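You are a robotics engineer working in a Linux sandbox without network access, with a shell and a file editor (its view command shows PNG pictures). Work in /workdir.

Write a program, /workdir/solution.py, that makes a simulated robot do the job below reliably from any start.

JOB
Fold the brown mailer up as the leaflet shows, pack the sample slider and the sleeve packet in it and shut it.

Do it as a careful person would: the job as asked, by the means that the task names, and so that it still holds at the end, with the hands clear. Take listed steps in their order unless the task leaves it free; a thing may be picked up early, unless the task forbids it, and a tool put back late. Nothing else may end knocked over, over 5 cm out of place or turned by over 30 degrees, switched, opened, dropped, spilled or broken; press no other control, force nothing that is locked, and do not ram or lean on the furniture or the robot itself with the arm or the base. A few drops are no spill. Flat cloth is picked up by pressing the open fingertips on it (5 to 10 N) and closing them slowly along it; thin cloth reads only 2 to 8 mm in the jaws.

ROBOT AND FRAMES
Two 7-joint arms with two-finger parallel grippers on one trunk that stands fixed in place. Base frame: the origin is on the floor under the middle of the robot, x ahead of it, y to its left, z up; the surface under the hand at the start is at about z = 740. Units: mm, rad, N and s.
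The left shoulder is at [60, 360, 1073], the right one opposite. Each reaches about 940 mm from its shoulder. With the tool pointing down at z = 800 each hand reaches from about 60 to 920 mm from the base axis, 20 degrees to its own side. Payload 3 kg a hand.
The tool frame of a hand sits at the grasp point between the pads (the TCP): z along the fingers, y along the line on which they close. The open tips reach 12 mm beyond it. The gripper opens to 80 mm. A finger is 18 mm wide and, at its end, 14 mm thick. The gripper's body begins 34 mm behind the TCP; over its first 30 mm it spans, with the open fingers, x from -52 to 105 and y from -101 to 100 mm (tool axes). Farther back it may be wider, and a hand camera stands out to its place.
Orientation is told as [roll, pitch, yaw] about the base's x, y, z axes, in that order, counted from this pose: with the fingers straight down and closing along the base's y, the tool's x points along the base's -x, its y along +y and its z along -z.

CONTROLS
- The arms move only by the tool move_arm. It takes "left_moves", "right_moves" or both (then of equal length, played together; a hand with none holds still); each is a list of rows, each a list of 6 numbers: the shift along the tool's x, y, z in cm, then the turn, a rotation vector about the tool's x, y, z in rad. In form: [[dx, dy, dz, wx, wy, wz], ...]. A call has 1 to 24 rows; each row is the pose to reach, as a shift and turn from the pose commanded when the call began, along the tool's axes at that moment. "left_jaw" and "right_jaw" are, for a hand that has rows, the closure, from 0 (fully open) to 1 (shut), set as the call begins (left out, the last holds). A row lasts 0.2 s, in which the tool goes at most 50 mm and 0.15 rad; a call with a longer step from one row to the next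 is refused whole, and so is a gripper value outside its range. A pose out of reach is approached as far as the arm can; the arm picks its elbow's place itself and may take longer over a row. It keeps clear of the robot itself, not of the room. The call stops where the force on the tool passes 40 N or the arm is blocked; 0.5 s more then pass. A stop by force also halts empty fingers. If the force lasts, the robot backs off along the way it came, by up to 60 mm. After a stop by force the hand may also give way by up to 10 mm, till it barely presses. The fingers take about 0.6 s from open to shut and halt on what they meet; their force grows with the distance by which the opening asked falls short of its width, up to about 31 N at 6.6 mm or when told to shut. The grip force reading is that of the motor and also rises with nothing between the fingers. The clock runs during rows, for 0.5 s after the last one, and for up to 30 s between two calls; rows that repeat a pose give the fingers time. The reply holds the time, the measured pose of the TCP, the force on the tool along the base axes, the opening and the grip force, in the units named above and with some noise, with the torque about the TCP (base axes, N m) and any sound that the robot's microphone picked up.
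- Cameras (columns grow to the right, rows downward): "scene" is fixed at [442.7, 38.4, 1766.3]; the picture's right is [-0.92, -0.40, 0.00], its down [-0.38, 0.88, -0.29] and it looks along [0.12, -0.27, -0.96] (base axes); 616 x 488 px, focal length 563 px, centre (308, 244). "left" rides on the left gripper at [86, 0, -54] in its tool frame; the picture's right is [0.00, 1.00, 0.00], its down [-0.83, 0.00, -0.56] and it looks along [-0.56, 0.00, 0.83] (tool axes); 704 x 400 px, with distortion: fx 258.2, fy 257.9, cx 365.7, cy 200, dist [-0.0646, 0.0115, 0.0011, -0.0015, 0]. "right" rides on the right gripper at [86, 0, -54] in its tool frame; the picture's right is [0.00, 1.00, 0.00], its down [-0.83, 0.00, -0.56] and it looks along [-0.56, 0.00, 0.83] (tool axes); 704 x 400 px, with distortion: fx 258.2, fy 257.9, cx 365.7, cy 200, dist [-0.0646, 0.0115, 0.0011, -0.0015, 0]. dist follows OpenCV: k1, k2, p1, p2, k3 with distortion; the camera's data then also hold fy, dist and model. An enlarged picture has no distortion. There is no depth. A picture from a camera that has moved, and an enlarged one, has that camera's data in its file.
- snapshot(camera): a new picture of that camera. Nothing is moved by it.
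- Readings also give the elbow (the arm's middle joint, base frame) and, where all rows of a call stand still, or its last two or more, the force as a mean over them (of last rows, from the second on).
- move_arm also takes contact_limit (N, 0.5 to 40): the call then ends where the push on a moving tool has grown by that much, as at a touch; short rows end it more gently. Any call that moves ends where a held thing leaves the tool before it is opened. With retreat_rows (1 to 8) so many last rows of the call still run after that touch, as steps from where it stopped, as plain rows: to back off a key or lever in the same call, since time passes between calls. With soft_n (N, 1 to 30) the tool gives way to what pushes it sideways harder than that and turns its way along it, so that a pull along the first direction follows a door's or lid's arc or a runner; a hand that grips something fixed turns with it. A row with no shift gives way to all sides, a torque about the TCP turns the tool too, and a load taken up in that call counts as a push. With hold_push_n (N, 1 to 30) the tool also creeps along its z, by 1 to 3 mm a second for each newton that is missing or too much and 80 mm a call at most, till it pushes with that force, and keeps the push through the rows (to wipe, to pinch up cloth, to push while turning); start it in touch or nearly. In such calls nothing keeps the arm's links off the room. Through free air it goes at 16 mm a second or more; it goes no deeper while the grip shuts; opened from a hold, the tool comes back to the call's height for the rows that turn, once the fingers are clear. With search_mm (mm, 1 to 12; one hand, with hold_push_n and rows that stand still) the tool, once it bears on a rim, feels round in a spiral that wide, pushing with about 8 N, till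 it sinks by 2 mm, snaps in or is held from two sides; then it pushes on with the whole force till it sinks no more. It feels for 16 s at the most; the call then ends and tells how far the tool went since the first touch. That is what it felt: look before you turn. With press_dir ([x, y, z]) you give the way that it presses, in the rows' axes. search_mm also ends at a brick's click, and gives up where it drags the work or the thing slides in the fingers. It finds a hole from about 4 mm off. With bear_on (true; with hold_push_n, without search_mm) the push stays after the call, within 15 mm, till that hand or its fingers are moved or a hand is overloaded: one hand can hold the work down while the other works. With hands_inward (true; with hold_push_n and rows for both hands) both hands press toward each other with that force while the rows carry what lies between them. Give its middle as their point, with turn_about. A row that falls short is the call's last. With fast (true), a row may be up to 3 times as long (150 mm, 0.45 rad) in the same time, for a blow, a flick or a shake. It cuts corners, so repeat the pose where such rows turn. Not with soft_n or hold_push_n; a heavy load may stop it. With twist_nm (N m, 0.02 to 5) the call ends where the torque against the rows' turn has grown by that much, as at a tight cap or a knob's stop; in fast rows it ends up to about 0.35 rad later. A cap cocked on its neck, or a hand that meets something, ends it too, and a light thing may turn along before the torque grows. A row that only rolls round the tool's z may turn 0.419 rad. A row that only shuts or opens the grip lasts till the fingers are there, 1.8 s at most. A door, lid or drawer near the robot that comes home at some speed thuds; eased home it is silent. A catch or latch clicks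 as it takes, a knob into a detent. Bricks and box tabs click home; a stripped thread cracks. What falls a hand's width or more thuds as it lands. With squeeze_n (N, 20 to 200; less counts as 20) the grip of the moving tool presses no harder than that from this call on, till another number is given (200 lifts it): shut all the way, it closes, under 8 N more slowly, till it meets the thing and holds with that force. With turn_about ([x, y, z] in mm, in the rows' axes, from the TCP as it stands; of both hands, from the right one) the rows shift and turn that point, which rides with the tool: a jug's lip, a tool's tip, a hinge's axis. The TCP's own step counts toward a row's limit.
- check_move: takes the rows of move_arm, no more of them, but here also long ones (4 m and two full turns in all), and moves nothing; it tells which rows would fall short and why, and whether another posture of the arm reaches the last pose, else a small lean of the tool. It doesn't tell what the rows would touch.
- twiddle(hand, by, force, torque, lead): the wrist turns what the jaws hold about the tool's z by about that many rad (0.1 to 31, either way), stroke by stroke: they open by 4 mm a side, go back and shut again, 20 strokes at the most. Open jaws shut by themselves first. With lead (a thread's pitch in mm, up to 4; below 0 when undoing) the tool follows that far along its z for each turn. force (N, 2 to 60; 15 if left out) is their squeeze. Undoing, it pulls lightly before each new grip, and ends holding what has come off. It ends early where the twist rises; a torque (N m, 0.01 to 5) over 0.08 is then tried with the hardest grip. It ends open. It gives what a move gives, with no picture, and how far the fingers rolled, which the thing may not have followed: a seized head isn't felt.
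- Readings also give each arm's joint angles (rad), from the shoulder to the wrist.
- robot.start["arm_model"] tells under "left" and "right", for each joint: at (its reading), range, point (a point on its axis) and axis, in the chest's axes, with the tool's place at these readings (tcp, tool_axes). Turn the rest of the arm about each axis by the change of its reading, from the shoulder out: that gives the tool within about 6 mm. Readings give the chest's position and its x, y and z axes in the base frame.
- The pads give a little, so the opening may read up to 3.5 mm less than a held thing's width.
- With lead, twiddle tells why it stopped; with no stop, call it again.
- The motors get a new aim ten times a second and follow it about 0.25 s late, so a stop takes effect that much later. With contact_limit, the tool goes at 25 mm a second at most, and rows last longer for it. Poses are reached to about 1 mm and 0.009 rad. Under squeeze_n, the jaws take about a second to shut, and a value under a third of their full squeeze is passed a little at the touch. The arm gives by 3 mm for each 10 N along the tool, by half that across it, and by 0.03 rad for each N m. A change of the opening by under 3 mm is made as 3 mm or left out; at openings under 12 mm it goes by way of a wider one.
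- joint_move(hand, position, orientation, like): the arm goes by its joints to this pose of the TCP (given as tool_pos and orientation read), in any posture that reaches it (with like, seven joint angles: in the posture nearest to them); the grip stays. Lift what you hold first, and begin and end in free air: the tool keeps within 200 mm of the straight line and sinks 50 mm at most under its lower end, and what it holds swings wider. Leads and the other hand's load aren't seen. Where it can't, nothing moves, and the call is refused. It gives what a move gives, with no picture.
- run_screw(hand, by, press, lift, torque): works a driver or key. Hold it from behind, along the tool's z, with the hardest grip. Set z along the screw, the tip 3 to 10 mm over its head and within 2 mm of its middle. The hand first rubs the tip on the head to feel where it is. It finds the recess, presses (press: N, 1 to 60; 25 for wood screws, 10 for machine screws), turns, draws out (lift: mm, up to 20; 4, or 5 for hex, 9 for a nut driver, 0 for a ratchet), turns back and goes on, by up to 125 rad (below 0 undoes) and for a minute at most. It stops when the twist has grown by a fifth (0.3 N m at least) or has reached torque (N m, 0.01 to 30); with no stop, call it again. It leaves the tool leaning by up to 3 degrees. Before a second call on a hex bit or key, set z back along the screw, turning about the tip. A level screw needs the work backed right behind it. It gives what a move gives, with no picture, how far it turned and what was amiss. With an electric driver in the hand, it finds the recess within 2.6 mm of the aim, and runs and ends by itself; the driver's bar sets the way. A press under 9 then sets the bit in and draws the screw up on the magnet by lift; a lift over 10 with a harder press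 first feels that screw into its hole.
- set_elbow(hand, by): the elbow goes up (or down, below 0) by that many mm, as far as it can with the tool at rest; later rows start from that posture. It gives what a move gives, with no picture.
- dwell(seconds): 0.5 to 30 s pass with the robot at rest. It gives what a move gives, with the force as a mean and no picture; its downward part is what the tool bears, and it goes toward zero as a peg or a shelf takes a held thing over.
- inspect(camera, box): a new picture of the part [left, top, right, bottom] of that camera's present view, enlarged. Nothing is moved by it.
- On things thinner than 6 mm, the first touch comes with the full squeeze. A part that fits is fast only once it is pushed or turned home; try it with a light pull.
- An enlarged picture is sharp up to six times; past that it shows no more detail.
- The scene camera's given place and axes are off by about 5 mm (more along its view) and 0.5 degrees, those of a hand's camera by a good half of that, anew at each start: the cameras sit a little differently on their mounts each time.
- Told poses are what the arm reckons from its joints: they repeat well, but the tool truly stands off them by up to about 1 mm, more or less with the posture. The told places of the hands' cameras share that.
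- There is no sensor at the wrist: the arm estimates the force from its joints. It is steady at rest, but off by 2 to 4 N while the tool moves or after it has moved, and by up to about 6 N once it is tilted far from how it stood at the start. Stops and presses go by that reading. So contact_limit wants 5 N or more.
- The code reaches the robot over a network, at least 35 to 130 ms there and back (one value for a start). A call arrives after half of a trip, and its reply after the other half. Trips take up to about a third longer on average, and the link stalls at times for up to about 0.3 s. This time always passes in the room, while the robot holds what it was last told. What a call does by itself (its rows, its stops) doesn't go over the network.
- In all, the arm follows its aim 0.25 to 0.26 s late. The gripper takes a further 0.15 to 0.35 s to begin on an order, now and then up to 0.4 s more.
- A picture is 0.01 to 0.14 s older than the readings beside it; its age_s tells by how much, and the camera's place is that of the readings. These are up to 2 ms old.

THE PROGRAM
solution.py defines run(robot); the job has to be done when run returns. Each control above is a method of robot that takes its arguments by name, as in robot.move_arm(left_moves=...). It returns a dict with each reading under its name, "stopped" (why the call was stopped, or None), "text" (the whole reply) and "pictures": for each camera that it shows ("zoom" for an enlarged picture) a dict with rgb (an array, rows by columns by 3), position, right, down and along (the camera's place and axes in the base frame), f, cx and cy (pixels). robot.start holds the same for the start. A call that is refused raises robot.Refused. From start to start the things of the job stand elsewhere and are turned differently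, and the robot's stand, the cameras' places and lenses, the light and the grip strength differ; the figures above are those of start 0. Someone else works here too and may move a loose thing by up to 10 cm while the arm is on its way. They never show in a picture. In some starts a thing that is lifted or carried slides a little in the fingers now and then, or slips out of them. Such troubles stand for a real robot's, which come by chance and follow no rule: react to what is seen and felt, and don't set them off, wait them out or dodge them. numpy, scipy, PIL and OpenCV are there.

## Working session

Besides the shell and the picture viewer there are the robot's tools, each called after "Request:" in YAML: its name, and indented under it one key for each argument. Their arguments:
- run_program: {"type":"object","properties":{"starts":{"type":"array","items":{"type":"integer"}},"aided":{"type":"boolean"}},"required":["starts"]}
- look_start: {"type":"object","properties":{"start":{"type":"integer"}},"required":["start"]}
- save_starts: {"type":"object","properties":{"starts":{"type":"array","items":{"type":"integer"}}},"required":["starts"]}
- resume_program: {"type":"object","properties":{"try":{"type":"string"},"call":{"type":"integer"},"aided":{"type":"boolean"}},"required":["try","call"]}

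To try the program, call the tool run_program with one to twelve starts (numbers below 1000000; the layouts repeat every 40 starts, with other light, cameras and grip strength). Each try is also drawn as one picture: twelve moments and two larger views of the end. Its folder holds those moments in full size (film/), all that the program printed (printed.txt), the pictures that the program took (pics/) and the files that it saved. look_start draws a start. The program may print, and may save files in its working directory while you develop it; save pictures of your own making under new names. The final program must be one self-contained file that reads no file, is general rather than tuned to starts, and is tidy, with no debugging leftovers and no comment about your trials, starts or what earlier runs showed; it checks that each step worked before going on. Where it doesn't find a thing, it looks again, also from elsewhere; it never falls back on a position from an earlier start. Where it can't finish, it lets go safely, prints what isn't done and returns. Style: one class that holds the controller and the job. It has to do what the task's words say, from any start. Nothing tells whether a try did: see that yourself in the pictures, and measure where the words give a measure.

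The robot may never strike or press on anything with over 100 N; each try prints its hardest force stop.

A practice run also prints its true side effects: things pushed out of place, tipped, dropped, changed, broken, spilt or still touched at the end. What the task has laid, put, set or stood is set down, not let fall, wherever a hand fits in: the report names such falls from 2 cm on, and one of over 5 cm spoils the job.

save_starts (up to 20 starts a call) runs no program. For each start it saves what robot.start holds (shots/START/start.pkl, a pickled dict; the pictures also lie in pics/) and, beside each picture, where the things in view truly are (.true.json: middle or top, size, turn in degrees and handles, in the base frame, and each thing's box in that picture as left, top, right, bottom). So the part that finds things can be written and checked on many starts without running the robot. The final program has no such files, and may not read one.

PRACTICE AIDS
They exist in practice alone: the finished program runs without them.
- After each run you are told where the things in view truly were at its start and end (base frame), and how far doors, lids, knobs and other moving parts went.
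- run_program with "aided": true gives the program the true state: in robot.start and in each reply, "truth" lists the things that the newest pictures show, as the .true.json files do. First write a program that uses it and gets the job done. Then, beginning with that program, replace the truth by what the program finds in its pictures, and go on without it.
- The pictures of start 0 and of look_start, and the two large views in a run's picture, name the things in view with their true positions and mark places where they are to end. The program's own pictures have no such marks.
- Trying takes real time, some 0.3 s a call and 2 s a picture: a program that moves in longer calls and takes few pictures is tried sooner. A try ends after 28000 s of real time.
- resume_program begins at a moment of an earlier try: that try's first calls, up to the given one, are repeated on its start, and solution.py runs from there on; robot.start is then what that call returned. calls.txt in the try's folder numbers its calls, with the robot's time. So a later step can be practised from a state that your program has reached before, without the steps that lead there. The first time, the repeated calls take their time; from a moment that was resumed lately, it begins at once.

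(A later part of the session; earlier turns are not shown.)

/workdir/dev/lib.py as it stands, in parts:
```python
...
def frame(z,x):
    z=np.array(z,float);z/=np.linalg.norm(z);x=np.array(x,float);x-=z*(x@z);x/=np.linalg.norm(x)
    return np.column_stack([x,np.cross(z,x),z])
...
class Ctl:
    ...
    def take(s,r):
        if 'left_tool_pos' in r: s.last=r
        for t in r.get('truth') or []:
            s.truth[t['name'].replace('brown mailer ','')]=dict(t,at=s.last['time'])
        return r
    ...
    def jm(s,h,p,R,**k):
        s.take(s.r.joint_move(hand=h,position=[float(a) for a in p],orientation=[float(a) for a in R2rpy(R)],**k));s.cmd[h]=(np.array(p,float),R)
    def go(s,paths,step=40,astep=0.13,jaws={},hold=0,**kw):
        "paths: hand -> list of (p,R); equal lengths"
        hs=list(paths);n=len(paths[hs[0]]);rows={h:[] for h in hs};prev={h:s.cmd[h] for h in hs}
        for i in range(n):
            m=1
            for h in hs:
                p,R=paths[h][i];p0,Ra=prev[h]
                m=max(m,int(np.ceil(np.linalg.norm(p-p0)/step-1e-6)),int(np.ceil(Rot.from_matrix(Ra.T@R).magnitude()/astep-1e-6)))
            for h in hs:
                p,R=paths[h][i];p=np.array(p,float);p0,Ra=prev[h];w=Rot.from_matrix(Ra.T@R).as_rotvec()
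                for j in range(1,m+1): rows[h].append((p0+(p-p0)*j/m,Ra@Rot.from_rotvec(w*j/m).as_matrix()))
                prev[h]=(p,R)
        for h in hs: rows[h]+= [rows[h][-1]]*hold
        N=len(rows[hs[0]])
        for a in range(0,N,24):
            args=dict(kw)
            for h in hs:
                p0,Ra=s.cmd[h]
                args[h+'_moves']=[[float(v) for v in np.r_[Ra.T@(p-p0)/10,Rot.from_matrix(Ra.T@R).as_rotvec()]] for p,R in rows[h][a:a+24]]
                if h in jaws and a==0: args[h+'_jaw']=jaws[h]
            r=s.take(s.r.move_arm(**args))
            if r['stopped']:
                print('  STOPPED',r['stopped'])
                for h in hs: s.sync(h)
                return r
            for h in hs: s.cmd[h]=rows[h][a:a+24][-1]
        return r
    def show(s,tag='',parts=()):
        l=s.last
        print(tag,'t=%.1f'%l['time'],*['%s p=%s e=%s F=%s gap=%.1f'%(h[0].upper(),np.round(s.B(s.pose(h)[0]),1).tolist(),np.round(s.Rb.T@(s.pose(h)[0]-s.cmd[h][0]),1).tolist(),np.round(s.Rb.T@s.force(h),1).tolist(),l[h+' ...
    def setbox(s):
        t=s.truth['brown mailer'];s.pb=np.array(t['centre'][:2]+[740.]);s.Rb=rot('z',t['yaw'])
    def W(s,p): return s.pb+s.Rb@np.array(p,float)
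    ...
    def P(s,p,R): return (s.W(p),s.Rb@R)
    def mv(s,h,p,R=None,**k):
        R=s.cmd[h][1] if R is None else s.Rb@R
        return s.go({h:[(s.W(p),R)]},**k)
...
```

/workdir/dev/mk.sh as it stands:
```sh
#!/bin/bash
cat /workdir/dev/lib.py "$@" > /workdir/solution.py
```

Request:
run_program:
  starts: [3]
  aided: true

```text
start 3: the program ran to its end; ended at 31 s after 27 calls; force stops 3, the hardest at 40 N; side effects: none; picture: runs/007_start3/film.png
truly, at the start (base frame, mm): brown mailer middle [489.0, -90.0, 741.0], turned -85.0 degrees; sample slider middle [486.0, 279.0, 749.0], turned 120.0 degrees; brown mailer inside top [493.0, -90.0, 743.0], turned -85.0 degrees; sleeve packet middle [628.0, -354.0, 749.0], turned -131.0 degrees; brown mailer right wall top middle [503.0, -249.0, 741.0], turned to 0.0 degrees (shut 90.0, open 0.0); brown mailer right outer wall middle [500.0, -215.0, 741.0], turned to -0.0 degrees (shut 90.0, open 0.0); brown mailer right inner wall middle [506.0, -283.0, 741.0], turned to 0.0 degrees (shut 90.0, open 0.0); brown mailer right front ear middle [415.0, -210.0, 741.0], turned to -0.0 degrees (shut 90.0, open 0.0); brown mailer left back ear middle [564.0, 30.0, 741.0], turned to 0.0 degrees (shut 90.0, open 0.0); brown mailer left lid wing middle [650.0, 29.0, 741.0], turned to 0.0 degrees (shut 90.0, open 0.0); brown mailer left inner wall middle [473.0, 103.0, 741.0], turned to 0.0 degrees (shut 90.0, open 0.0); brown mailer left wall top middle [476.0, 69.0, 741.0], turned to 0.0 degrees (shut 90.0, open 0.0); brown mailer right back ear middle [583.0, -196.0, 741.0], turned to 0.0 degrees (shut 90.0, open 0.0); brown mailer left outer wall middle [479.0, 35.0, 741.0], turned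 to -0.0 degrees (shut 90.0, open 0.0); brown mailer front wall middle [404.0, -97.0, 741.0], turned to 0.0 degrees (shut 90.0, open 0.0); brown mailer back wall middle [575.0, -83.0, 741.0], turned to -0.0 degrees (shut 90.0, open 0.0)
truly, at the end (base frame, mm): brown mailer middle [492.0, -90.0, 741.0], turned -85.0 degrees; sample slider middle [486.0, 279.0, 749.0], turned 120.0 degrees; brown mailer inside top [496.0, -89.0, 743.0], turned -85.0 degrees; sleeve packet middle [628.0, -354.0, 749.0], turned -131.0 degrees; brown mailer left outer wall middle [481.0, 35.0, 742.0], turned to 0.0 degrees (shut 90.0, open 0.0); brown mailer right front ear middle [417.0, -210.0, 742.0], turned to 0.0 degrees (shut 90.0, open 0.0); brown mailer left back ear middle [566.0, 30.0, 742.0], turned to 0.0 degrees (shut 90.0, open 0.0); brown mailer front wall middle [407.0, -97.0, 742.0], turned to 0.2 degrees (shut 90.0, open 0.0); brown mailer left wall top middle [479.0, 70.0, 742.0], turned to -0.0 degrees (shut 90.0, open 0.0); brown mailer back wall middle [577.0, -83.0, 741.0], turned to -0.0 degrees (shut 90.0, open 0.0); brown mailer left front ear middle [399.0, 17.0, 742.0], turned to 0.0 degrees (shut 90.0, open 0.0); brown mailer left inner wall middle [476.0, 104.0, 742.0], turned to -0.0 degrees (shut 90.0, open 0.0); brown mailer right outer wall middle [502.0, -214.0, 742.0], turned to 0.0 degrees (shut 90.0, open 0.0); brown mailer left lid wing middle [652.0, 29.0, 742.0], turned to 0.0 degrees (shut 90.0, open 0.0); brown mailer right wall top middle [505.0, -249.0, 742.0], turned to -0.0 degrees (shut 90.0, open 0.0); brown mailer lid middle [661.0, -76.0, 742.0], turned to 0.0 degrees (shut 90.0, open 0.0)
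truly, parts that move: brown mailer right wall top turns from 90 (shut) to 0 (open) degrees: 0 at the start, 0 to 0 on the way, -0 at the end; brown mailer right outer wall turns from 90 (shut) to 0 (open) degrees: -0 at the start, -0 to -0 on the way, 0 at the end; brown mailer right inner wall turns from 90 (shut) to 0 (open) degrees: 0 at the start, 0 to 0 on the way, 0 at the end; brown mailer right front ear turns from 90 (shut) to 0 (open) degrees: -0 at the start, -0 to -0 on the way, 0 at the end; brown mailer left back ear turns from 90 (shut) to 0 (open) degrees: 0 at the start, 0 to 0 on the way, 0 at the end; brown mailer left lid wing turns from 90 (shut) to 0 (open) degrees: 0 at the start, 0 to 0 on the way, 0 at the end; brown mailer left inner wall turns from 90 (shut) to 0 (open) degrees: 0 at the start, 0 to 0 on the way, -0 at the end; brown mailer left wall top turns from 90 (shut) to 0 (open) degrees: 0 at the start, 0 to 0 on the way, -0 at the end
0.6, -0.5, 2.3] F=[0.7, -2.4, 8.2] gap=0.0 R p=[70.2, -135.1, 12.2] e=[0.2, -0.1, 5.2] F=[1.5, -1.1, 15.9] gap=0.0 {}
z13 t=19.5 L p=[-69.4, 24.5, 17.2] e=[0.6, -0.5, 4.2] F=[-0.5, -3.5, 12.9] gap=0.0 R p=[70.2, -135.1, 12.2] e=[0.2, -0.1, 5.2] F=[1.7, -1.0, 15.7] gap=0.0 {}
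z11 t=20.7 L p=[-69.4, 24.5, 17.2] e=[0.6, -0.5, 6.2] F=[-1.2, -4.0, 15.6] gap=0.0 R p=[70.2, -135.1, 12.2] e=[0.2, -0.1, 5.2] F=[1.5, -0.7, 15.7] gap=0.0 {}
z9 t=21.8 L p=[-69.4, 24.5, 17.1] e=[0.6, -0.5, 8.1] F=[-2.4, -5.3, 19.9] gap=0.0 R p=[70.2, -135.1, 12.2] e=[0.2, -0.1, 5.2] F=[1.6, -0.5, 15.6] gap=0.0 {}
up t=23.0 L p=[-69.3, 24.5, 17.1] e=[0.7, -0.5, 8.1] F=[-2.3, -5.0, 19.8] gap=0.0 R p=[70.2, -135.1, 12.3] e=[0.2, -0.1, 2.3] F=[0.9, 0.5, 9.8] gap=0.0 {}
  STOPPED stopped in row 3 (right hand): the force on the tool passed its limit at 40 N (the readings are from after the stop); the commanded pose is now the measured one
y-128.0 t=24.0 L p=[-69.0, 24.3, 17.5] e=[1.0, -0.7, 8.5] F=[-0.4, -4.1, 5.6] gap=0.0 R p=[70.1, -129.5, 12.5] e=[0.0, 0.0, 0.0] F=[0.5, 1.6, 1.1] gap=8.5 {'front wall': 0.0}
y-127.0 t=25.1 L p=[-69.1, 24.5, 17.4] e=[0.9, -0.5, 8.4] F=[0.7, -3.0, 2.9] gap=0.0 R p=[69.7, -129.8, 12.5] e=[-0.3, -2.8, 2.5] F=[2.4, -5.7, 11.8] gap=0.0 {'front wall': 0.0}
y-126.0 t=26.3 L p=[-69.2, 24.5, 17.4] e=[0.8, -0.5, 8.4] F=[0.4, -2.6, 2.9] gap=0.0 R p=[69.7, -129.8, 12.5] e=[-0.3, -3.8, 2.5] F=[1.8, -8.5, 12.5] gap=0.0 {'front wall': 0.0}
  STOPPED stopped in row 2 (right hand): the force on the tool passed its limit at 40 N (the readings are from after the stop); the commanded pose is now the measured one
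y-125.0 t=27.3 L p=[-69.3, 24.7, 17.4] e=[0.7, -0.3, 8.4] F=[0.4, -1.9, 3.0] gap=0.0 R p=[69.6, -127.3, 12.4] e=[0.0, 0.0, 0.0] F=[1.8, 0.4, 2.1] gap=0.0 {'front wall': 0.0}
  STOPPED stopped in row 3 (right hand): the force on the tool passed its limit at 40 N (the readings are from after the stop); the commanded pose is now the measured one
y-124.0 t=28.3 L p=[-69.3, 24.7, 17.5] e=[0.7, -0.3, 8.5] F=[-0.2, -2.3, 0.8] gap=0.0 R p=[70.1, -124.8, 12.6] e=[0.0, 0.0, 0.0] F=[-0.2, -0.4, 2.3] gap=0.0 {'front wall': 0.2}
y-123.0 t=29.5 L p=[-69.3, 24.5, 17.5] e=[0.7, -0.5, 8.5] F=[-0.5, -1.7, 0.0] gap=0.0 R p=[69.8, -125.7, 12.4] e=[-0.2, -2.7, 2.4] F=[1.0, -6.2, 12.6] gap=0.0 {'front wall': 0.2}
y-122.0 t=30.6 L p=[-69.3, 24.5, 17.6] e=[0.7, -0.5, 8.6] F=[-0.4, -1.6, -0.1] gap=0.0 R p=[69.8, -125.7, 12.4] e=[-0.2, -3.7, 2.4] F=[0.3, -9.0, 13.3] gap=0.0 {'front wall': 0.2}
```

```bash
cd /workdir; d=$(ls -d runs/* | tail -1); ls $d/pics; cat $d/printed.txt | grep -v '^left\|^right\|^chest'
```

```text
000_left.json
000_left.png
000_right.json
000_right.png
000_scene.json
000_scene.png
031_right.json
031_right.png
032_scene.json
032_scene.png
low t=4.7 L p=[-69.8, 24.9, 25.5] e=[0.2, -0.1, 0.5] F=[2.6, -2.1, -0.9] gap=0.0 R p=[70.3, -134.9, 20.3] e=[0.3, 0.1, 0.3] F=[1.6, 0.3, 0.6] gap=0.0 {}
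  STOPPED stopped in row 5 (right hand): the force on the tool changed by as much as was asked; the commanded pose now lies on the row's line, as far along as the tool got
table t=6.3 L p=[-70.0, 24.9, 25.2] e=[0.0, -0.1, 0.2] F=[1.6, -2.3, 0.6] gap=0.0 R p=[70.3, -135.4, 12.4] e=[0.0, 0.0, 0.0] F=[2.4, -1.8, 11.0] gap=0.0 {}
time: 6.3
stopped in row 5 (right hand): the force on the tool changed by as much as was asked; the commanded pose now lies on the row's line, as far along as the tool got
  STOPPED stopped in row 5 (left hand): the force on the tool changed by as much as was asked; the commanded pose now lies on the row's line, as far along as the tool got
floor t=7.9 L p=[-70.4, 25.8, 17.7] e=[0.0, 0.0, 0.0] F=[0.6, -0.9, 2.2] gap=0.0 R p=[70.3, -135.2, 12.4] e=[0.0, 0.2, 0.0] F=[0.1, 1.4, 0.6] gap=0.0 {}
z14 t=9.1 L p=[-70.4, 24.8, 17.6] e=[0.0, -1.0, -0.1] F=[1.3, -2.5, 1.6] gap=0.0 R p=[70.4, -134.9, 14.0] e=[0.4, 0.1, 0.0] F=[-0.0, 1.1, 0.8] gap=0.0 {}
z12 t=10.2 L p=[-70.4, 24.8, 17.6] e=[0.0, -1.0, -0.1] F=[1.2, -2.7, 1.6] gap=0.0 R p=[70.2, -135.1, 12.3] e=[0.2, -0.1, 0.3] F=[-0.5, 1.1, 3.1] gap=0.0 {}
z11 t=11.4 L p=[-70.4, 24.8, 17.6] e=[0.0, -1.0, -0.1] F=[1.1, -2.5, 1.5] gap=0.0 R p=[70.2, -135.1, 12.3] e=[0.2, -0.1, 1.3] F=[-0.3, 1.0, 4.2] gap=0.0 {}
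z10 t=12.5 L p=[-70.4, 24.8, 17.6] e=[0.0, -1.0, -0.1] F=[1.3, -2.3, 1.6] gap=0.0 R p=[70.2, -135.1, 12.3] e=[0.2, -0.1, 2.3] F=[0.3, 0.5, 7.2] gap=0.0 {}
z9 t=13.7 L p=[-70.4, 24.7, 17.6] e=[0.0, -1.1, -0.1] F=[1.3, -2.6, 1.5] gap=0.0 R p=[70.2, -135.1, 12.3] e=[0.2, -0.1, 3.3] F=[0.7, -0.3, 10.2] gap=0.0 {}
z8 t=14.9 L p=[-70.4, 24.7, 17.7] e=[0.0, -1.1, 0.0] F=[1.2, -2.7, 1.3] gap=0.0 R p=[70.2, -135.1, 12.3] e=[0.2, -0.1, 4.3] F=[0.9, -0.9, 13.3] gap=0.0 {}
z7 t=16.0 L p=[-70.4, 24.7, 17.7] e=[0.0, -1.1, 0.0] F=[1.3, -2.4, 1.3] gap=0.0 R p=[70.2, -135.1, 12.2] e=[0.2, -0.1, 5.2] F=[1.6, -1.5, 16.1] gap=0.0 {}
z17 t=17.2 L p=[-69.4, 24.5, 17.4] e=[0.6, -0.5, 0.4] F=[1.1, -1.0, 3.0] gap=0.0 R p=[70.2, -135.1, 12.2] e=[0.2, -0.1, 5.2] F=[1.5, -1.4, 16.2] gap=0.0 {}
z15 t=18.4 L p=[-69.4, 24.5, 17.3] e=[0.6, -0.5, 2.3] F=[0.7, -2.4, 8.2] gap=0.0 R p=[70.2, -135.1, 12.2] e=[0.2, -0.1, 5.2] F=[1.5, -1.1, 15.9] gap=0.0 {}
z13 t=19.5 L p=[-69.4, 24.5, 17.2] e=[0.6, -0.5, 4.2] F=[-0.5, -3.5, 12.9] gap=0.0 R p=[70.2, -135.1, 12.2] e=[0.2, -0.1, 5.2] F=[1.7, -1.0, 15.7] gap=0.0 {}
z11 t=20.7 L p=[-69.4, 24.5, 17.2] e=[0.6, -0.5, 6.2] F=[-1.2, -4.0, 15.6] gap=0.0 R p=[70.2, -135.1, 12.2] e=[0.2, -0.1, 5.2] F=[1.5, -0.7, 15.7] gap=0.0 {}
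z9 t=21.8 L p=[-69.4, 24.5, 17.1] e=[0.6, -0.5, 8.1] F=[-2.4, -5.3, 19.9] gap=0.0 R p=[70.2, -135.1, 12.2] e=[0.2, -0.1, 5.2] F=[1.6, -0.5, 15.6] gap=0.0 {}
up t=23.0 L p=[-69.3, 24.5, 17.1] e=[0.7, -0.5, 8.1] F=[-2.3, -5.0, 19.8] gap=0.0 R p=[70.2, -135.1, 12.3] e=[0.2, -0.1, 2.3] F=[0.9, 0.5, 9.8] gap=0.0 {}
  STOPPED stopped in row 3 (right hand): the force on the tool passed its limit at 40 N (the readings are from after the stop); the commanded pose is now the measured one
y-128.0 t=24.0 L p=[-69.0, 24.3, 17.5] e=[1.0, -0.7, 8.5] F=[-0.4, -4.1, 5.6] gap=0.0 R p=[70.1, -129.5, 12.5] e=[0.0, 0.0, 0.0] F=[0.5, 1.6, 1.1] gap=8.5 {'front wall': 0.0}
y-127.0 t=25.1 L p=[-69.1, 24.5, 17.4] e=[0.9, -0.5, 8.4] F=[0.7, -3.0, 2.9] gap=0.0 R p=[69.7, -129.8, 12.5] e=[-0.3, -2.8, 2.5] F=[2.4, -5.7, 11.8] gap=0.0 {'front wall': 0.0}
y-126.0 t=26.3 L p=[-69.2, 24.5, 17.4] e=[0.8, -0.5, 8.4] F=[0.4, -2.6, 2.9] gap=0.0 R p=[69.7, -129.8, 12.5] e=[-0.3, -3.8, 2.5] F=[1.8, -8.5, 12.5] gap=0.0 {'front wall': 0.0}
  STOPPED stopped in row 2 (right hand): the force on the tool passed its limit at 40 N (the readings are from after the stop); the commanded pose is now the measured one
y-125.0 t=27.3 L p=[-69.3, 24.7, 17.4] e=[0.7, -0.3, 8.4] F=[0.4, -1.9, 3.0] gap=0.0 R p=[69.6, -127.3, 12.4] e=[0.0, 0.0, 0.0] F=[1.8, 0.4, 2.1] gap=0.0 {'front wall': 0.0}
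  STOPPED stopped in row 3 (right hand): the force on the tool passed its limit at 40 N (the readings are from after the stop); the commanded pose is now the measured one
y-124.0 t=28.3 L p=[-69.3, 24.7, 17.5] e=[0.7, -0.3, 8.5] F=[-0.2, -2.3, 0.8] gap=0.0 R p=[70.1, -124.8, 12.6] e=[0.0, 0.0, 0.0] F=[-0.2, -0.4, 2.3] gap=0.0 {'front wall': 0.2}
y-123.0 t=29.5 L p=[-69.3, 24.5, 17.5] e=[0.7, -0.5, 8.5] F=[-0.5, -1.7, 0.0] gap=0.0 R p=[69.8, -125.7, 12.4] e=[-0.2, -2.7, 2.4] F=[1.0, -6.2, 12.6] gap=0.0 {'front wall': 0.2}
y-122.0 t=30.6 L p=[-69.3, 24.5, 17.6] e=[0.7, -0.5, 8.6] F=[-0.4, -1.6, -0.1] gap=0.0 R p=[69.8, -125.7, 12.4] e=[-0.2, -3.7, 2.4] F=[0.3, -9.0, 13.3] gap=0.0 {'front wall': 0.2}
```

```bash
cd /workdir; sed -i "s/for h in hs: s.sync(h)/for h in ('left','right'): s.sync(h)/" dev/lib.py; cat > dev/e2.py <<'EOF'
def run(robot):
    c=Ctl(robot);c.setbox()
    FW=['front wall']
    RL=frame([0,0,-1],[-1,0,0]) # camera to the box's left
    RR=frame([0,0,-1],[0,-1,0])
    c.jm('left',c.W([-70,25,120]),c.Rb@RL)
    c.jm('right',c.W([70,-135,120]),c.Rb@RR)
    c.go({'left':[c.P([-70,25,25],RL)],'right':[c.P([70,-135,20],RR)]},jaws={'left':1,'right':1});c.show('low')
    c.mv('left',[-70,25,8],step=3,hold=2);c.show('press')
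    c.mv('right',[70,-130,13],hold=2);c.show('up')
    for y in np.arange(-126,-123.9,1.):
        c.mv('right',[70,y,13],hold=2);c.show(f'y{y}',FW)
    # corner of the finger follows an arc
    for a in (2,4,7,10,15,20,25,30,40):
        t=np.radians(a);r=61
        c.mv('right',[70,-54-r*np.cos(t)-9,13+r*np.sin(t)],hold=2,step=3);c.show(f'a{a}',FW)
    robot.snapshot(camera='left')
    c.mv('right',[70,-150,55],hold=2);c.show('off',FW)
    c.take(robot.dwell(seconds=5));c.show('off',FW)
    robot.snapshot(camera='right');robot.snapshot(camera='scene')
EOF
dev/mk.sh dev/e2.py; cat > dev/last.sh <<'EOF'
#!/bin/bash
d=$(ls -d /workdir/runs/* | sort -V | tail -1); echo $d; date; cat $d/printed.txt
EOF
chmod +x dev/last.sh
```

```text
(no output)
```

Request:
run_program:
  starts: [3]
  aided: true

```text
start 3: the program ran to its end; ended at 31 s after 22 calls; force stops 0; side effects: sample box is still touched; picture: runs/008_start3/film.png
truly, at the start (base frame, mm): brown mailer middle [489.0, -90.0, 741.0], turned -85.0 degrees; sample slider middle [486.0, 279.0, 749.0], turned 120.0 degrees; brown mailer inside top [493.0, -90.0, 743.0], turned -85.0 degrees; sleeve packet middle [628.0, -354.0, 749.0], turned -131.0 degrees; brown mailer right wall top middle [503.0, -249.0, 741.0], turned to 0.0 degrees (shut 90.0, open 0.0); brown mailer right outer wall middle [500.0, -215.0, 741.0], turned to -0.0 degrees (shut 90.0, open 0.0); brown mailer right inner wall middle [506.0, -283.0, 741.0], turned to 0.0 degrees (shut 90.0, open 0.0); brown mailer right front ear middle [415.0, -210.0, 741.0], turned to -0.0 degrees (shut 90.0, open 0.0); brown mailer left back ear middle [564.0, 30.0, 741.0], turned to 0.0 degrees (shut 90.0, open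 0.0); brown mailer left lid wing middle [650.0, 29.0, 741.0], turned to 0.0 degrees (shut 90.0, open 0.0); brown mailer left inner wall middle [473.0, 103.0, 741.0], turned to 0.0 degrees (shut 90.0, open 0.0); brown mailer left wall top middle [476.0, 69.0, 741.0], turned to 0.0 degrees (shut 90.0, open 0.0); brown mailer right back ear middle [583.0, -196.0, 741.0], turned to 0.0 degrees (shut 90.0, open 0.0); brown mailer left outer wall middle [479.0, 35.0, 741.0], turned to -0.0 degrees (shut 90.0, open 0.0); brown mailer front wall middle [404.0, -97.0, 741.0], turned to 0.0 degrees (shut 90.0, open 0.0); brown mailer back wall middle [575.0, -83.0, 741.0], turned to -0.0 degrees (shut 90.0, open 0.0)
truly, at the end (base frame, mm): brown mailer middle [490.0, -91.0, 741.0], turned -85.0 degrees; brown mailer inside top [494.0, -90.0, 743.0], turned -85.0 degrees; sleeve packet middle [628.0, -354.0, 749.0], turned -131.0 degrees; brown mailer left outer wall middle [479.0, 34.0, 741.0], turned to 0.0 degrees (shut 90.0, open 0.0); brown mailer left back ear middle [564.0, 30.0, 742.0], turned to 0.0 degrees (shut 90.0, open 0.0); brown mailer left wall top middle [476.0, 69.0, 742.0], turned to -0.0 degrees (shut 90.0, open 0.0); brown mailer back wall middle [576.0, -83.0, 741.0], turned to 0.0 degrees (shut 90.0, open 0.0); brown mailer right front ear middle [417.0, -212.0, 742.0], turned to -0.0 degrees (shut 90.0, open 0.0); brown mailer front wall middle [405.0, -98.0, 742.0], turned to 0.8 degrees (shut 90.0, open 0.0); brown mailer left front ear middle [396.0, 15.0, 742.0], turned to 0.0 degrees (shut 90.0, open 0.0); brown mailer left inner wall middle [473.0, 103.0, 742.0], turned to -0.0 degrees (shut 90.0, open 0.0); brown mailer left lid wing middle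 [650.0, 29.0, 741.0], turned to 0.0 degrees (shut 90.0, open 0.0); brown mailer lid middle [659.0, -75.0, 742.0], turned to -0.0 degrees (shut 90.0, open 0.0); brown mailer right outer wall middle [501.0, -215.0, 742.0], turned to -0.0 degrees (shut 90.0, open 0.0); brown mailer right wall top middle [505.0, -250.0, 742.0], turned to -0.0 degrees (shut 90.0, open 0.0); brown mailer right back ear middle [584.0, -196.0, 742.0], turned to 0.0 degrees (shut 90.0, open 0.0)
truly, parts that move: brown mailer right wall top turns from 90 (shut) to 0 (open) degrees: 0 at the start, 0 to 0 on the way, -0 at the end; brown mailer right outer wall turns from 90 (shut) to 0 (open) degrees: -0 at the start, -0 to -0 on the way, -0 at the end; brown mailer right inner wall turns from 90 (shut) to 0 (open) degrees: 0 at the start, 0 to 0 on the way, 0 at the end; brown mailer right front ear turns from 90 (shut) to 0 (open) degrees: -0 at the start, -0 to -0 on the way, -0 at the end; brown mailer left back ear turns from 90 (shut) to 0 (open) degrees: 0 at the start, 0 to 0 on the way, 0 at the end; brown mailer left lid wing turns from 90 (shut) to 0 (open) degrees: 0 at the start, 0 to 0 on the way, 0 at the end; brown mailer left inner wall turns from 90 (shut) to 0 (open) degrees: 0 at the start, 0 to 0 on the way, -0 at the end; brown mailer left wall top turns from 90 (shut) to 0 (open) degrees: 0 at the start, 0 to 0 on the way, -0 at the end
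, 13.2] e=[0.4, -0.4, 0.2] F=[-1.3, 1.3, -0.1] gap=0.0 {}
y-126.0 t=9.5 L p=[-69.6, 25.7, 15.4] e=[0.4, 0.7, 7.4] F=[-4.2, -3.1, 17.4] gap=0.0 R p=[69.9, -126.0, 13.5] e=[-0.1, 0.0, 0.5] F=[-0.6, 0.3, -0.8] gap=0.0 {'front wall': -0.0}
y-125.0 t=10.7 L p=[-69.5, 25.8, 15.4] e=[0.5, 0.8, 7.4] F=[-4.0, -3.2, 17.1] gap=0.0 R p=[69.9, -125.4, 13.7] e=[-0.1, -0.4, 0.7] F=[0.0, -1.0, 0.2] gap=0.0 {'front wall': 0.0}
y-124.0 t=11.9 L p=[-69.5, 25.9, 15.4] e=[0.5, 0.9, 7.4] F=[-3.8, -2.8, 17.0] gap=0.0 R p=[70.4, -125.2, 13.1] e=[0.4, -1.2, 0.1] F=[-0.3, -2.7, 1.4] gap=0.0 {'front wall': -0.0}
a2 t=13.0 L p=[-69.3, 25.9, 15.4] e=[0.7, 0.9, 7.4] F=[-3.0, -2.6, 16.8] gap=0.0 R p=[70.3, -124.0, 15.7] e=[0.3, -0.0, 0.6] F=[-1.0, -2.9, 1.1] gap=0.0 {'front wall': 0.8}
a4 t=14.2 L p=[-69.3, 25.9, 15.4] e=[0.7, 0.9, 7.4] F=[-3.2, -2.5, 16.8] gap=0.0 R p=[70.1, -124.5, 17.7] e=[0.1, -0.6, 0.4] F=[-0.1, -1.2, 0.1] gap=0.0 {'front wall': 0.8}
a7 t=15.5 L p=[-69.3, 25.9, 15.4] e=[0.7, 0.9, 7.4] F=[-3.2, -2.3, 16.6] gap=0.0 R p=[70.4, -124.0, 20.3] e=[0.4, -0.5, -0.1] F=[-2.4, 1.3, -1.5] gap=0.0 {'front wall': 0.8}
a10 t=16.9 L p=[-69.3, 25.9, 15.4] e=[0.7, 0.9, 7.4] F=[-3.1, -2.4, 16.6] gap=0.0 R p=[70.1, -123.3, 23.5] e=[0.1, -0.2, -0.1] F=[-1.0, 1.4, -1.3] gap=0.0 {'front wall': 0.8}
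a15 t=18.3 L p=[-69.2, 25.9, 15.4] e=[0.8, 0.9, 7.4] F=[-3.1, -2.2, 16.9] gap=0.0 R p=[70.3, -122.0, 28.9] e=[0.3, -0.1, 0.1] F=[0.1, 1.5, 1.0] gap=0.0 {'front wall': 0.8}
a20 t=19.6 L p=[-69.2, 26.0, 15.4] e=[0.8, 1.0, 7.4] F=[-3.1, -2.3, 16.5] gap=0.0 R p=[69.7, -120.4, 34.1] e=[-0.3, -0.1, 0.2] F=[0.5, 0.8, 0.3] gap=0.0 {'front wall': 0.8}
a25 t=21.0 L p=[-69.2, 26.0, 15.4] e=[0.8, 1.0, 7.4] F=[-2.8, -2.3, 16.7] gap=0.0 R p=[69.7, -118.7, 38.9] e=[-0.3, -0.4, 0.1] F=[1.3, -0.5, -1.0] gap=0.0 {'front wall': 0.8}
a30 t=22.4 L p=[-69.2, 26.0, 15.4] e=[0.8, 1.0, 7.4] F=[-2.8, -2.3, 16.6] gap=0.0 R p=[70.5, -115.7, 43.3] e=[0.5, 0.1, -0.2] F=[0.2, 0.5, -1.7] gap=0.0 {'front wall': 0.8}
a40 t=24.1 L p=[-69.2, 26.0, 15.4] e=[0.8, 1.0, 7.4] F=[-2.9, -2.4, 16.8] gap=0.0 R p=[69.8, -109.7, 52.5] e=[-0.2, 0.0, 0.3] F=[0.8, 0.6, -1.3] gap=0.0 {'front wall': 0.8}
off t=25.5 L p=[-69.3, 25.9, 15.5] e=[0.7, 0.9, 7.5] F=[-3.0, -2.2, 16.6] gap=0.0 R p=[69.9, -150.4, 55.4] e=[-0.1, -0.4, 0.4] F=[0.2, 2.8, 0.5] gap=0.0 {'front wall': 0.8}
off t=31.1 L p=[-69.3, 25.9, 15.5] e=[0.7, 0.9, 7.5] F=[-2.7, -2.1, 16.7] gap=0.0 R p=[69.9, -150.4, 55.3] e=[-0.1, -0.4, 0.3] F=[0.1, 2.9, 0.5] gap=0.0 {'front wall': 0.8}
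```

```bash
cd /workdir; cat > dev/e2.py <<'EOF'
def run(robot):
    c=Ctl(robot);c.setbox()
    FW=['front wall']
    RL=frame([0,0,-1],[0,1,0]) 
    RR=frame([0,0,-1],[0,-1,0])
    RL=frame([0.3,0,-1],[-1,0,0])
    RL=frame([0,-0.25,-1],[0,1,0]) 
    c.jm('left',c.W([25,45,120]),c.Rb@RL)
    c.jm('right',c.W([35,-135,120]),c.Rb@RR)
    c.go({'left':[c.P([25,45,25],RL)],'right':[c.P([35,-135,20],RR)]},jaws={'left':1,'right':1});c.show('low')
    c.mv('left',[25,45,6],step=3,hold=2);c.show('press')
    for push in (3,5,7):
        c.mv('right',[35,-130,13],hold=2);c.show('up')
        c.mv('right',[35,-125.3+push,13],hold=2,step=2);c.show(f'push',FW)
        for a in (2,4,7,10,15,20,30):
            t=np.radians(a);r=62.3-push
            c.mv('right',[35,-54-r*np.cos(t)-9,13+r*np.sin(t)],hold=2,step=3);c.show(f'a{a}',FW)
        c.mv('right',[35,-150,45],hold=2);c.show('off',FW)
        if c.truth['front wall']['now']>5: break
    c.take(robot.dwell(seconds=5));c.show('off',FW)
    robot.snapshot(camera='right');robot.snapshot(camera='scene')
EOF
dev/mk.sh dev/e2.py
```

```text
(no output)
```

Request:
run_program:
  starts: [3]
  aided: true

```text
start 3: the program ran to its end; ended at 58 s after 37 calls; force stops 0; side effects: sample box is still touched; picture: runs/009_start3/film.png
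truly, at the start (base frame, mm): brown mailer middle [489.0, -90.0, 741.0], turned -85.0 degrees; sample slider middle [486.0, 279.0, 749.0], turned 120.0 degrees; brown mailer inside top [493.0, -90.0, 743.0], turned -85.0 degrees; sleeve packet middle [628.0, -354.0, 749.0], turned -131.0 degrees; brown mailer right wall top middle [503.0, -249.0, 741.0], turned to 0.0 degrees (shut 90.0, open 0.0); brown mailer right outer wall middle [500.0, -215.0, 741.0], turned to -0.0 degrees (shut 90.0, open 0.0); brown mailer right inner wall middle [506.0, -283.0, 741.0], turned to 0.0 degrees (shut 90.0, open 0.0); brown mailer right front ear middle [415.0, -210.0, 741.0], turned to -0.0 degrees (shut 90.0, open 0.0); brown mailer left back ear middle [564.0, 30.0, 741.0], turned to 0.0 degrees (shut 90.0, open 0.0); brown mailer left lid wing middle [650.0, 29.0, 741.0], turned to 0.0 degrees (shut 90.0, open 0.0); brown mailer left inner wall middle [473.0, 103.0, 741.0], turned to 0.0 degrees (shut 90.0, open 0.0); brown mailer left wall top middle [476.0, 69.0, 741.0], turned to 0.0 degrees (shut 90.0, open 0.0); brown mailer right back ear middle [583.0, -196.0, 741.0], turned to 0.0 degrees (shut 90.0, open 0.0); brown mailer left outer wall middle [479.0, 35.0, 741.0], turned to -0.0 degrees (shut 90.0, open 0.0); brown mailer front wall middle [404.0, -97.0, 741.0], turned to 0.0 degrees (shut 90.0, open 0.0); brown mailer back wall middle [575.0, -83.0, 741.0], turned to -0.0 degrees (shut 90.0, open 0.0)
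truly, at the end (base frame, mm): brown mailer middle [494.0, -90.0, 742.0], turned -86.0 degrees; sample slider middle [486.0, 279.0, 749.0], turned 120.0 degrees; brown mailer inside top [498.0, -90.0, 743.0], turned -86.0 degrees; sleeve packet middle [628.0, -354.0, 749.0], turned -131.0 degrees; brown mailer back wall middle [579.0, -84.0, 741.0], turned to 0.0 degrees (shut 90.0, open 0.0); brown mailer front wall middle [409.0, -97.0, 742.0], turned to 0.0 degrees (shut 90.0, open 0.0); brown mailer right back ear middle [586.0, -198.0, 742.0], turned to 0.1 degrees (shut 90.0, open 0.0); brown mailer right outer wall middle [503.0, -215.0, 742.0], turned to 0.1 degrees (shut 90.0, open 0.0); brown mailer right front ear middle [419.0, -210.0, 742.0], turned to 0.1 degrees (shut 90.0, open 0.0); brown mailer lid middle [663.0, -78.0, 742.0], turned to 0.2 degrees (shut 90.0, open 0.0); brown mailer right wall top middle [506.0, -250.0, 742.0], turned to -0.0 degrees (shut 90.0, open 0.0); brown mailer left back ear middle [569.0, 29.0, 742.0], turned to 0.0 degrees (shut 90.0, open 0.0); brown mailer right lid wing middle [671.0, -183.0, 742.0], turned to 0.0 degrees (shut 90.0, open 0.0); brown mailer left outer wall middle [485.0, 34.0, 742.0], turned to 0.0 degrees (shut 90.0, open 0.0); brown mailer left front ear middle [402.0, 17.0, 742.0], turned to 0.0 degrees (shut 90.0, open 0.0); brown mailer right inner wall middle [508.0, -284.0, 742.0], turned to -0.0 degrees (shut 90.0, open 0.0)
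truly, parts that move: brown mailer right wall top turns from 90 (shut) to 0 (open) degrees: 0 at the start, 0 to 0 on the way, -0 at the end; brown mailer right outer wall turns from 90 (shut) to 0 (open) degrees: -0 at the start, -0 to 1 on the way, 0.1 at the end; brown mailer right inner wall turns from 90 (shut) to 0 (open) degrees: 0 at the start, 0 to 0 on the way, -0 at the end; brown mailer right front ear turns from 90 (shut) to 0 (open) degrees: -0 at the start, -0 to 0.1 on the way, 0.1 at the end; brown mailer left back ear turns from 90 (shut) to 0 (open) degrees: 0 at the start, 0 to 0 on the way, 0 at the end; brown mailer left lid wing turns from 90 (shut) to 0 (open) degrees: 0 at the start, 0 to 0 on the way, 0 at the end; brown mailer left inner wall turns from 90 (shut) to 0 (open) degrees: 0 at the start, 0 to 0 on the way, 0 at the end; brown mailer left wall top turns from 90 (shut) to 0 (open) degrees: 0 at the start, 0 to 0 on the way, 0 at the end
34.8, -121.4, 27.9] e=[-0.2, -3.0, 0.1] F=[0.1, -7.3, -0.9] gap=0.0 {'front wall': 3.9}
a20 t=35.9 L p=[26.7, 48.8, 17.2] e=[1.7, 3.8, 11.2] F=[-1.3, 0.5, 19.0] gap=0.0 R p=[34.1, -120.8, 32.7] e=[-0.9, -4.0, 0.1] F=[0.2, -7.5, -0.3] gap=0.0 {'front wall': 4.7}
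a30 t=37.7 L p=[26.7, 49.9, 17.2] e=[1.7, 4.9, 11.2] F=[-0.5, 4.0, 18.5] gap=0.0 R p=[34.4, -117.9, 41.8] e=[-0.6, -5.3, 0.1] F=[0.7, -13.5, 1.5] gap=0.0 {'front wall': 9.2}
off t=38.9 L p=[26.7, 49.6, 16.9] e=[1.7, 4.6, 10.9] F=[-0.3, 2.1, 19.4] gap=0.0 R p=[34.7, -150.2, 45.1] e=[-0.3, -0.2, 0.1] F=[-1.5, 2.5, 0.2] gap=0.0 {'front wall': -0.1}
up t=40.0 L p=[26.7, 49.6, 16.9] e=[1.7, 4.6, 10.9] F=[-0.6, 2.4, 19.3] gap=0.0 R p=[34.9, -130.7, 13.8] e=[-0.1, -0.7, 0.8] F=[0.7, 0.4, 0.5] gap=0.0 {}
push t=42.2 L p=[26.7, 49.6, 16.9] e=[1.7, 4.6, 10.9] F=[-0.2, 2.2, 19.1] gap=0.0 R p=[34.6, -121.3, 13.1] e=[-0.4, -3.0, 0.1] F=[2.6, -7.3, 1.9] gap=0.0 {'front wall': -0.0}
a2 t=43.3 L p=[26.7, 49.6, 16.9] e=[1.7, 4.6, 10.9] F=[0.0, 2.5, 19.1] gap=0.0 R p=[34.7, -121.2, 15.2] e=[-0.3, -2.9, 0.3] F=[0.0, -5.4, -1.0] gap=0.0 {'front wall': 1.3}
a4 t=44.5 L p=[26.7, 49.6, 17.0] e=[1.7, 4.6, 11.0] F=[-0.1, 2.5, 19.1] gap=0.0 R p=[34.7, -121.3, 17.3] e=[-0.3, -3.1, 0.4] F=[-0.6, -5.1, -1.5] gap=0.0 {'front wall': 1.8}
a7 t=45.6 L p=[26.7, 49.6, 17.0] e=[1.7, 4.6, 11.0] F=[-0.2, 2.7, 19.3] gap=0.0 R p=[34.8, -121.1, 20.2] e=[-0.2, -3.2, 0.5] F=[-0.4, -5.5, -0.8] gap=0.0 {'front wall': 2.5}
a10 t=46.8 L p=[26.7, 49.8, 17.0] e=[1.7, 4.8, 11.0] F=[0.2, 2.9, 19.3] gap=0.0 R p=[34.4, -120.7, 23.3] e=[-0.6, -3.2, 0.7] F=[0.3, -6.5, -1.4] gap=0.0 {'front wall': 2.8}
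a15 t=48.2 L p=[26.7, 49.9, 17.1] e=[1.7, 4.9, 11.1] F=[-0.1, 3.0, 19.4] gap=0.0 R p=[34.5, -120.4, 27.5] e=[-0.5, -4.0, 0.2] F=[-0.1, -7.2, -1.2] gap=0.0 {'front wall': 3.7}
a20 t=49.5 L p=[26.8, 50.1, 17.2] e=[1.8, 5.1, 11.2] F=[0.5, 4.1, 19.0] gap=0.0 R p=[34.2, -119.4, 32.6] e=[-0.8, -4.5, 0.7] F=[0.2, -11.4, 0.2] gap=0.0 {'front wall': 5.4}
a30 t=51.3 L p=[26.4, 50.7, 17.1] e=[1.4, 5.7, 11.1] F=[0.9, 5.3, 18.3] gap=0.0 R p=[34.0, -117.0, 41.4] e=[-1.0, -6.1, 0.7] F=[0.5, -16.1, 0.1] gap=0.0 {'front wall': 10.2}
off t=52.5 L p=[26.3, 50.0, 16.7] e=[1.3, 5.0, 10.7] F=[-0.9, 3.7, 18.3] gap=0.0 R p=[34.8, -150.3, 45.7] e=[-0.2, -0.3, 0.7] F=[-0.2, 1.6, 0.1] gap=0.0 {'front wall': 0.0}
off t=58.0 L p=[26.3, 49.8, 16.7] e=[1.3, 4.8, 10.7] F=[-0.8, 3.1, 18.2] gap=0.0 R p=[34.9, -150.3, 45.6] e=[-0.1, -0.3, 0.6] F=[-0.1, 1.8, 0.0] gap=0.0 {'front wall': 0.0}
```

```bash
/workdir/dev/last.sh | cut -c1-220 | head -24
```

```text
/workdir/runs/009_start3
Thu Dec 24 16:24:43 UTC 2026
low t=9.5 L p=[25.1, 44.8, 25.0] e=[0.1, -0.2, 0.0] F=[2.2, -2.5, 0.3] gap=0.0 R p=[35.3, -135.1, 20.4] e=[0.3, -0.1, 0.4] F=[-0.1, 0.9, 0.0] gap=0.0 {}
press t=11.8 L p=[25.8, 45.8, 16.8] e=[0.8, 0.8, 10.8] F=[-5.8, -7.6, 22.6] gap=0.0 R p=[35.0, -135.4, 20.5] e=[0.0, -0.4, 0.5] F=[-0.0, 0.9, -0.1] gap=0.0 {}
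up t=13.0 L p=[25.8, 45.8, 16.8] e=[0.8, 0.8, 10.8] F=[-5.4, -7.6, 22.5] gap=0.0 R p=[34.7, -130.2, 12.7] e=[-0.3, -0.2, -0.3] F=[-0.3, 0.0, 0.9] gap=0.0 {}
push t=14.8 L p=[26.0, 46.3, 16.8] e=[1.0, 1.3, 10.8] F=[-4.5, -6.3, 21.2] gap=0.0 R p=[34.7, -124.4, 12.9] e=[-0.3, -2.1, -0.1] F=[0.1, -4.4, 1.6] gap=0.0 {'front wall': 0.0}
a2 t=15.9 L p=[26.4, 46.6, 16.9] e=[1.4, 1.6, 10.9] F=[-4.9, -6.0, 21.3] gap=0.0 R p=[34.9, -124.0, 15.1] e=[-0.1, -1.8, 0.0] F=[0.5, -3.3, 0.1] gap=0.0 {'front wall': 1.1}
a4 t=17.1 L p=[26.4, 46.7, 16.9] e=[1.4, 1.7, 10.9] F=[-4.8, -6.0, 21.5] gap=0.0 R p=[35.0, -124.3, 17.2] e=[-0.0, -2.2, 0.1] F=[0.2, -4.0, -1.2] gap=0.0 {'front wall': 1.5}
a7 t=18.4 L p=[26.5, 46.9, 17.0] e=[1.5, 1.9, 11.0] F=[-4.4, -5.3, 21.4] gap=0.0 R p=[35.1, -123.5, 20.7] e=[0.1, -1.7, 0.5] F=[0.3, -3.3, 0.2] gap=0.0 {'front wall': 2.1}
a10 t=19.8 L p=[26.5, 47.2, 16.9] e=[1.5, 2.2, 10.9] F=[-4.0, -4.8, 21.1] gap=0.0 R p=[34.5, -123.3, 23.7] e=[-0.5, -1.9, 0.4] F=[-0.8, -3.1, 0.5] gap=0.0 {'front wall': 2.5}
a15 t=21.2 L p=[26.6, 47.4, 17.0] e=[1.6, 2.4, 11.0] F=[-3.5, -4.2, 20.9] gap=0.0 R p=[34.7, -122.6, 28.2] e=[-0.3, -2.3, -0.1] F=[-0.2, -5.1, 0.3] gap=0.0 {'front wall': 3.4}
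a20 t=22.5 L p=[26.6, 47.6, 17.1] e=[1.6, 2.6, 11.1] F=[-3.6, -3.4, 20.4] gap=0.0 R p=[34.9, -121.9, 32.9] e=[-0.1, -3.2, -0.4] F=[-0.1, -7.1, -1.5] gap=0.0 {'front wall': 4.7}
a30 t=24.3 L p=[26.6, 48.4, 17.1] e=[1.6, 3.4, 11.1] F=[-2.8, -1.3, 19.5] gap=0.0 R p=[34.1, -119.5, 42.8] e=[-0.9, -5.2, 0.1] F=[1.6, -11.3, -0.5] gap=0.0 {'front wall': 8.4}
off t=25.4 L p=[26.7, 48.2, 16.7] e=[1.7, 3.2, 10.7] F=[-1.7, -2.0, 19.0] gap=0.0 R p=[35.0, -149.9, 45.5] e=[-0.0, 0.1, 0.5] F=[0.1, 3.0, 1.6] gap=0.0 {'front wall': 0.0}
up t=26.6 L p=[26.7, 48.2, 16.7] e=[1.7, 3.2, 10.7] F=[-2.3, -1.7, 19.4] gap=0.0 R p=[35.3, -130.9, 13.2] e=[0.3, -0.9, 0.2] F=[-0.2, 0.6, 1.0] gap=0.0 {}
push t=28.6 L p=[26.7, 48.2, 16.7] e=[1.7, 3.2, 10.7] F=[-1.4, -1.5, 18.7] gap=0.0 R p=[34.5, -122.9, 13.5] e=[-0.5, -2.6, 0.5] F=[3.1, -6.4, 0.5] gap=0.0 {'front wall': -0.0}
a2 t=29.7 L p=[26.7, 48.3, 16.7] e=[1.7, 3.3, 10.7] F=[-1.6, -1.2, 19.0] gap=0.0 R p=[34.5, -122.6, 14.7] e=[-0.5, -2.3, -0.3] F=[2.8, -5.6, -0.5] gap=0.0 {'front wall': 0.9}
a4 t=30.9 L p=[26.7, 48.4, 16.7] e=[1.7, 3.4, 10.7] F=[-1.6, -0.8, 18.9] gap=0.0 R p=[34.7, -122.5, 16.8] e=[-0.3, -2.3, -0.2] F=[0.4, -6.6, -0.9] gap=0.0 {'front wall': 1.5}
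a7 t=32.0 L p=[26.7, 48.5, 16.8] e=[1.7, 3.5, 10.8] F=[-1.4, -0.7, 18.6] gap=0.0 R p=[34.6, -122.3, 20.0] e=[-0.4, -2.4, 0.0] F=[-0.1, -6.2, -0.9] gap=0.0 {'front wall': 2.3}
a10 t=33.2 L p=[26.8, 48.5, 16.8] e=[1.8, 3.5, 10.8] F=[-1.3, -0.7, 18.7] gap=0.0 R p=[34.4, -122.0, 23.3] e=[-0.6, -2.5, 0.3] F=[1.3, -4.6, 0.5] gap=0.0 {'front wall': 2.9}
a15 t=34.6 L p=[26.8, 48.6, 16.9] e=[1.8, 3.6, 10.9] F=[-0.8, -0.2, 18.7] gap=0.0 R p=[34.8, -121.4, 27.9] e=[-0.2, -3.0, 0.1] F=[0.1, -7.3, -0.9] gap=0.0 {'front wall': 3.9}
a20 t=35.9 L p=[26.7, 48.8, 17.2] e=[1.7, 3.8, 11.2] F=[-1.3, 0.5, 19.0] gap=0.0 R p=[34.1, -120.8, 32.7] e=[-0.9, -4.0, 0.1] F=[0.2, -7.5, -0.3] gap=0.0 {'front wall': 4.7}
a30 t=37.7 L p=[26.7, 49.9, 17.2] e=[1.7, 4.9, 11.2] F=[-0.5, 4.0, 18.5] gap=0.0 R p=[34.4, -117.9, 41.8] e=[-0.6, -5.3, 0.1] F=[0.7, -13.5, 1.5] gap=0.0 {'front wall': 9.2}
off t=38.9 L p=[26.7, 49.6, 16.9] e=[1.7, 4.6, 10.9] F=[-0.3, 2.1, 19.4] gap=0.0 R p=[34.7, -150.2, 45.1] e=[-0.3, -0.2, 0.1] F=[-1.5, 2.5, 0.2] gap=0.0 {'front wall': -0.1}
```

```bash
cd /workdir; cat > dev/e2.py <<'EOF'
def run(robot):
    c=Ctl(robot);c.setbox()
    FW=['front wall']
    RR=frame([0,0,-1],[0,-1,0])
    RL=frame([0,-0.3,-1],[0,1,0]) 
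    c.jm('left',c.W([0,5,120]),c.Rb@RL)
    c.jm('right',c.W([30,-135,120]),c.Rb@RR)
    c.go({'left':[c.P([0,5,25],RL)],'right':[c.P([30,-135,20],RR)]},jaws={'left':0,'right':1})
    c.mv('left',[0,5,10],step=3,hold=2);c.show('press')
    c.mv('right',[30,-130,13],hold=1)
    def pt(a,push,r=62.3):
        t=np.radians(a);r=r-push
        if a<=90: return [30,-54-r*np.cos(t)-9-1.5*np.sin(t),13+r*np.sin(t)-min(a,40)*0.2]
        r=52
        return [30,-54-r*np.cos(t)-8-1.5*np.sin(t),13+r*np.sin(t)-1.5*np.cos(t)]
    c.mv('right',pt(0,3),hold=2,step=2);c.show(f'push',FW)
    for a in (10,20,30,45,60):
        c.mv('right',pt(a,3 if a<25 else 0),hold=1,step=3);c.show(f'a{a}',FW)
    c.go({'right':[c.P(pt(a,-2),RR) for a in (50,40,30,20)]+[c.P([30,-140,25],RR)]},step=5,hold=2);c.show('off',FW)
    c.take(robot.dwell(seconds=10));c.show('off',FW)
    c.mv('left',[0,5,30]);c.mv('left',[0,95,30]);c.mv('left',[0,95,10],step=3);c.show('moved',FW)
    for top in (75,90,105,120,135,150,165):
        a0=max(c.truth['front wall']['now']-10,10)
        A=np.linspace(a0,top,8)
        c.go({'right':[c.P(pt(a,0),RR) for a in A]},step=10,hold=2);c.show(f'top {top}',FW)
        A=np.linspace(top,max(10,top-75),8)
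        c.go({'right':[c.P(pt(a,0),RR) for a in A]},step=10,hold=2);c.show(f'  off',FW)
        c.take(robot.dwell(seconds=5));c.show('  5s',FW)
    c.take(robot.dwell(seconds=30));c.show('  30s',FW)
    c.take(robot.dwell(seconds=30));c.show('  60s',FW)
    robot.snapshot(camera='right');robot.snapshot(camera='scene')
EOF
dev/mk.sh dev/e2.py
```

```text
(no output)
```

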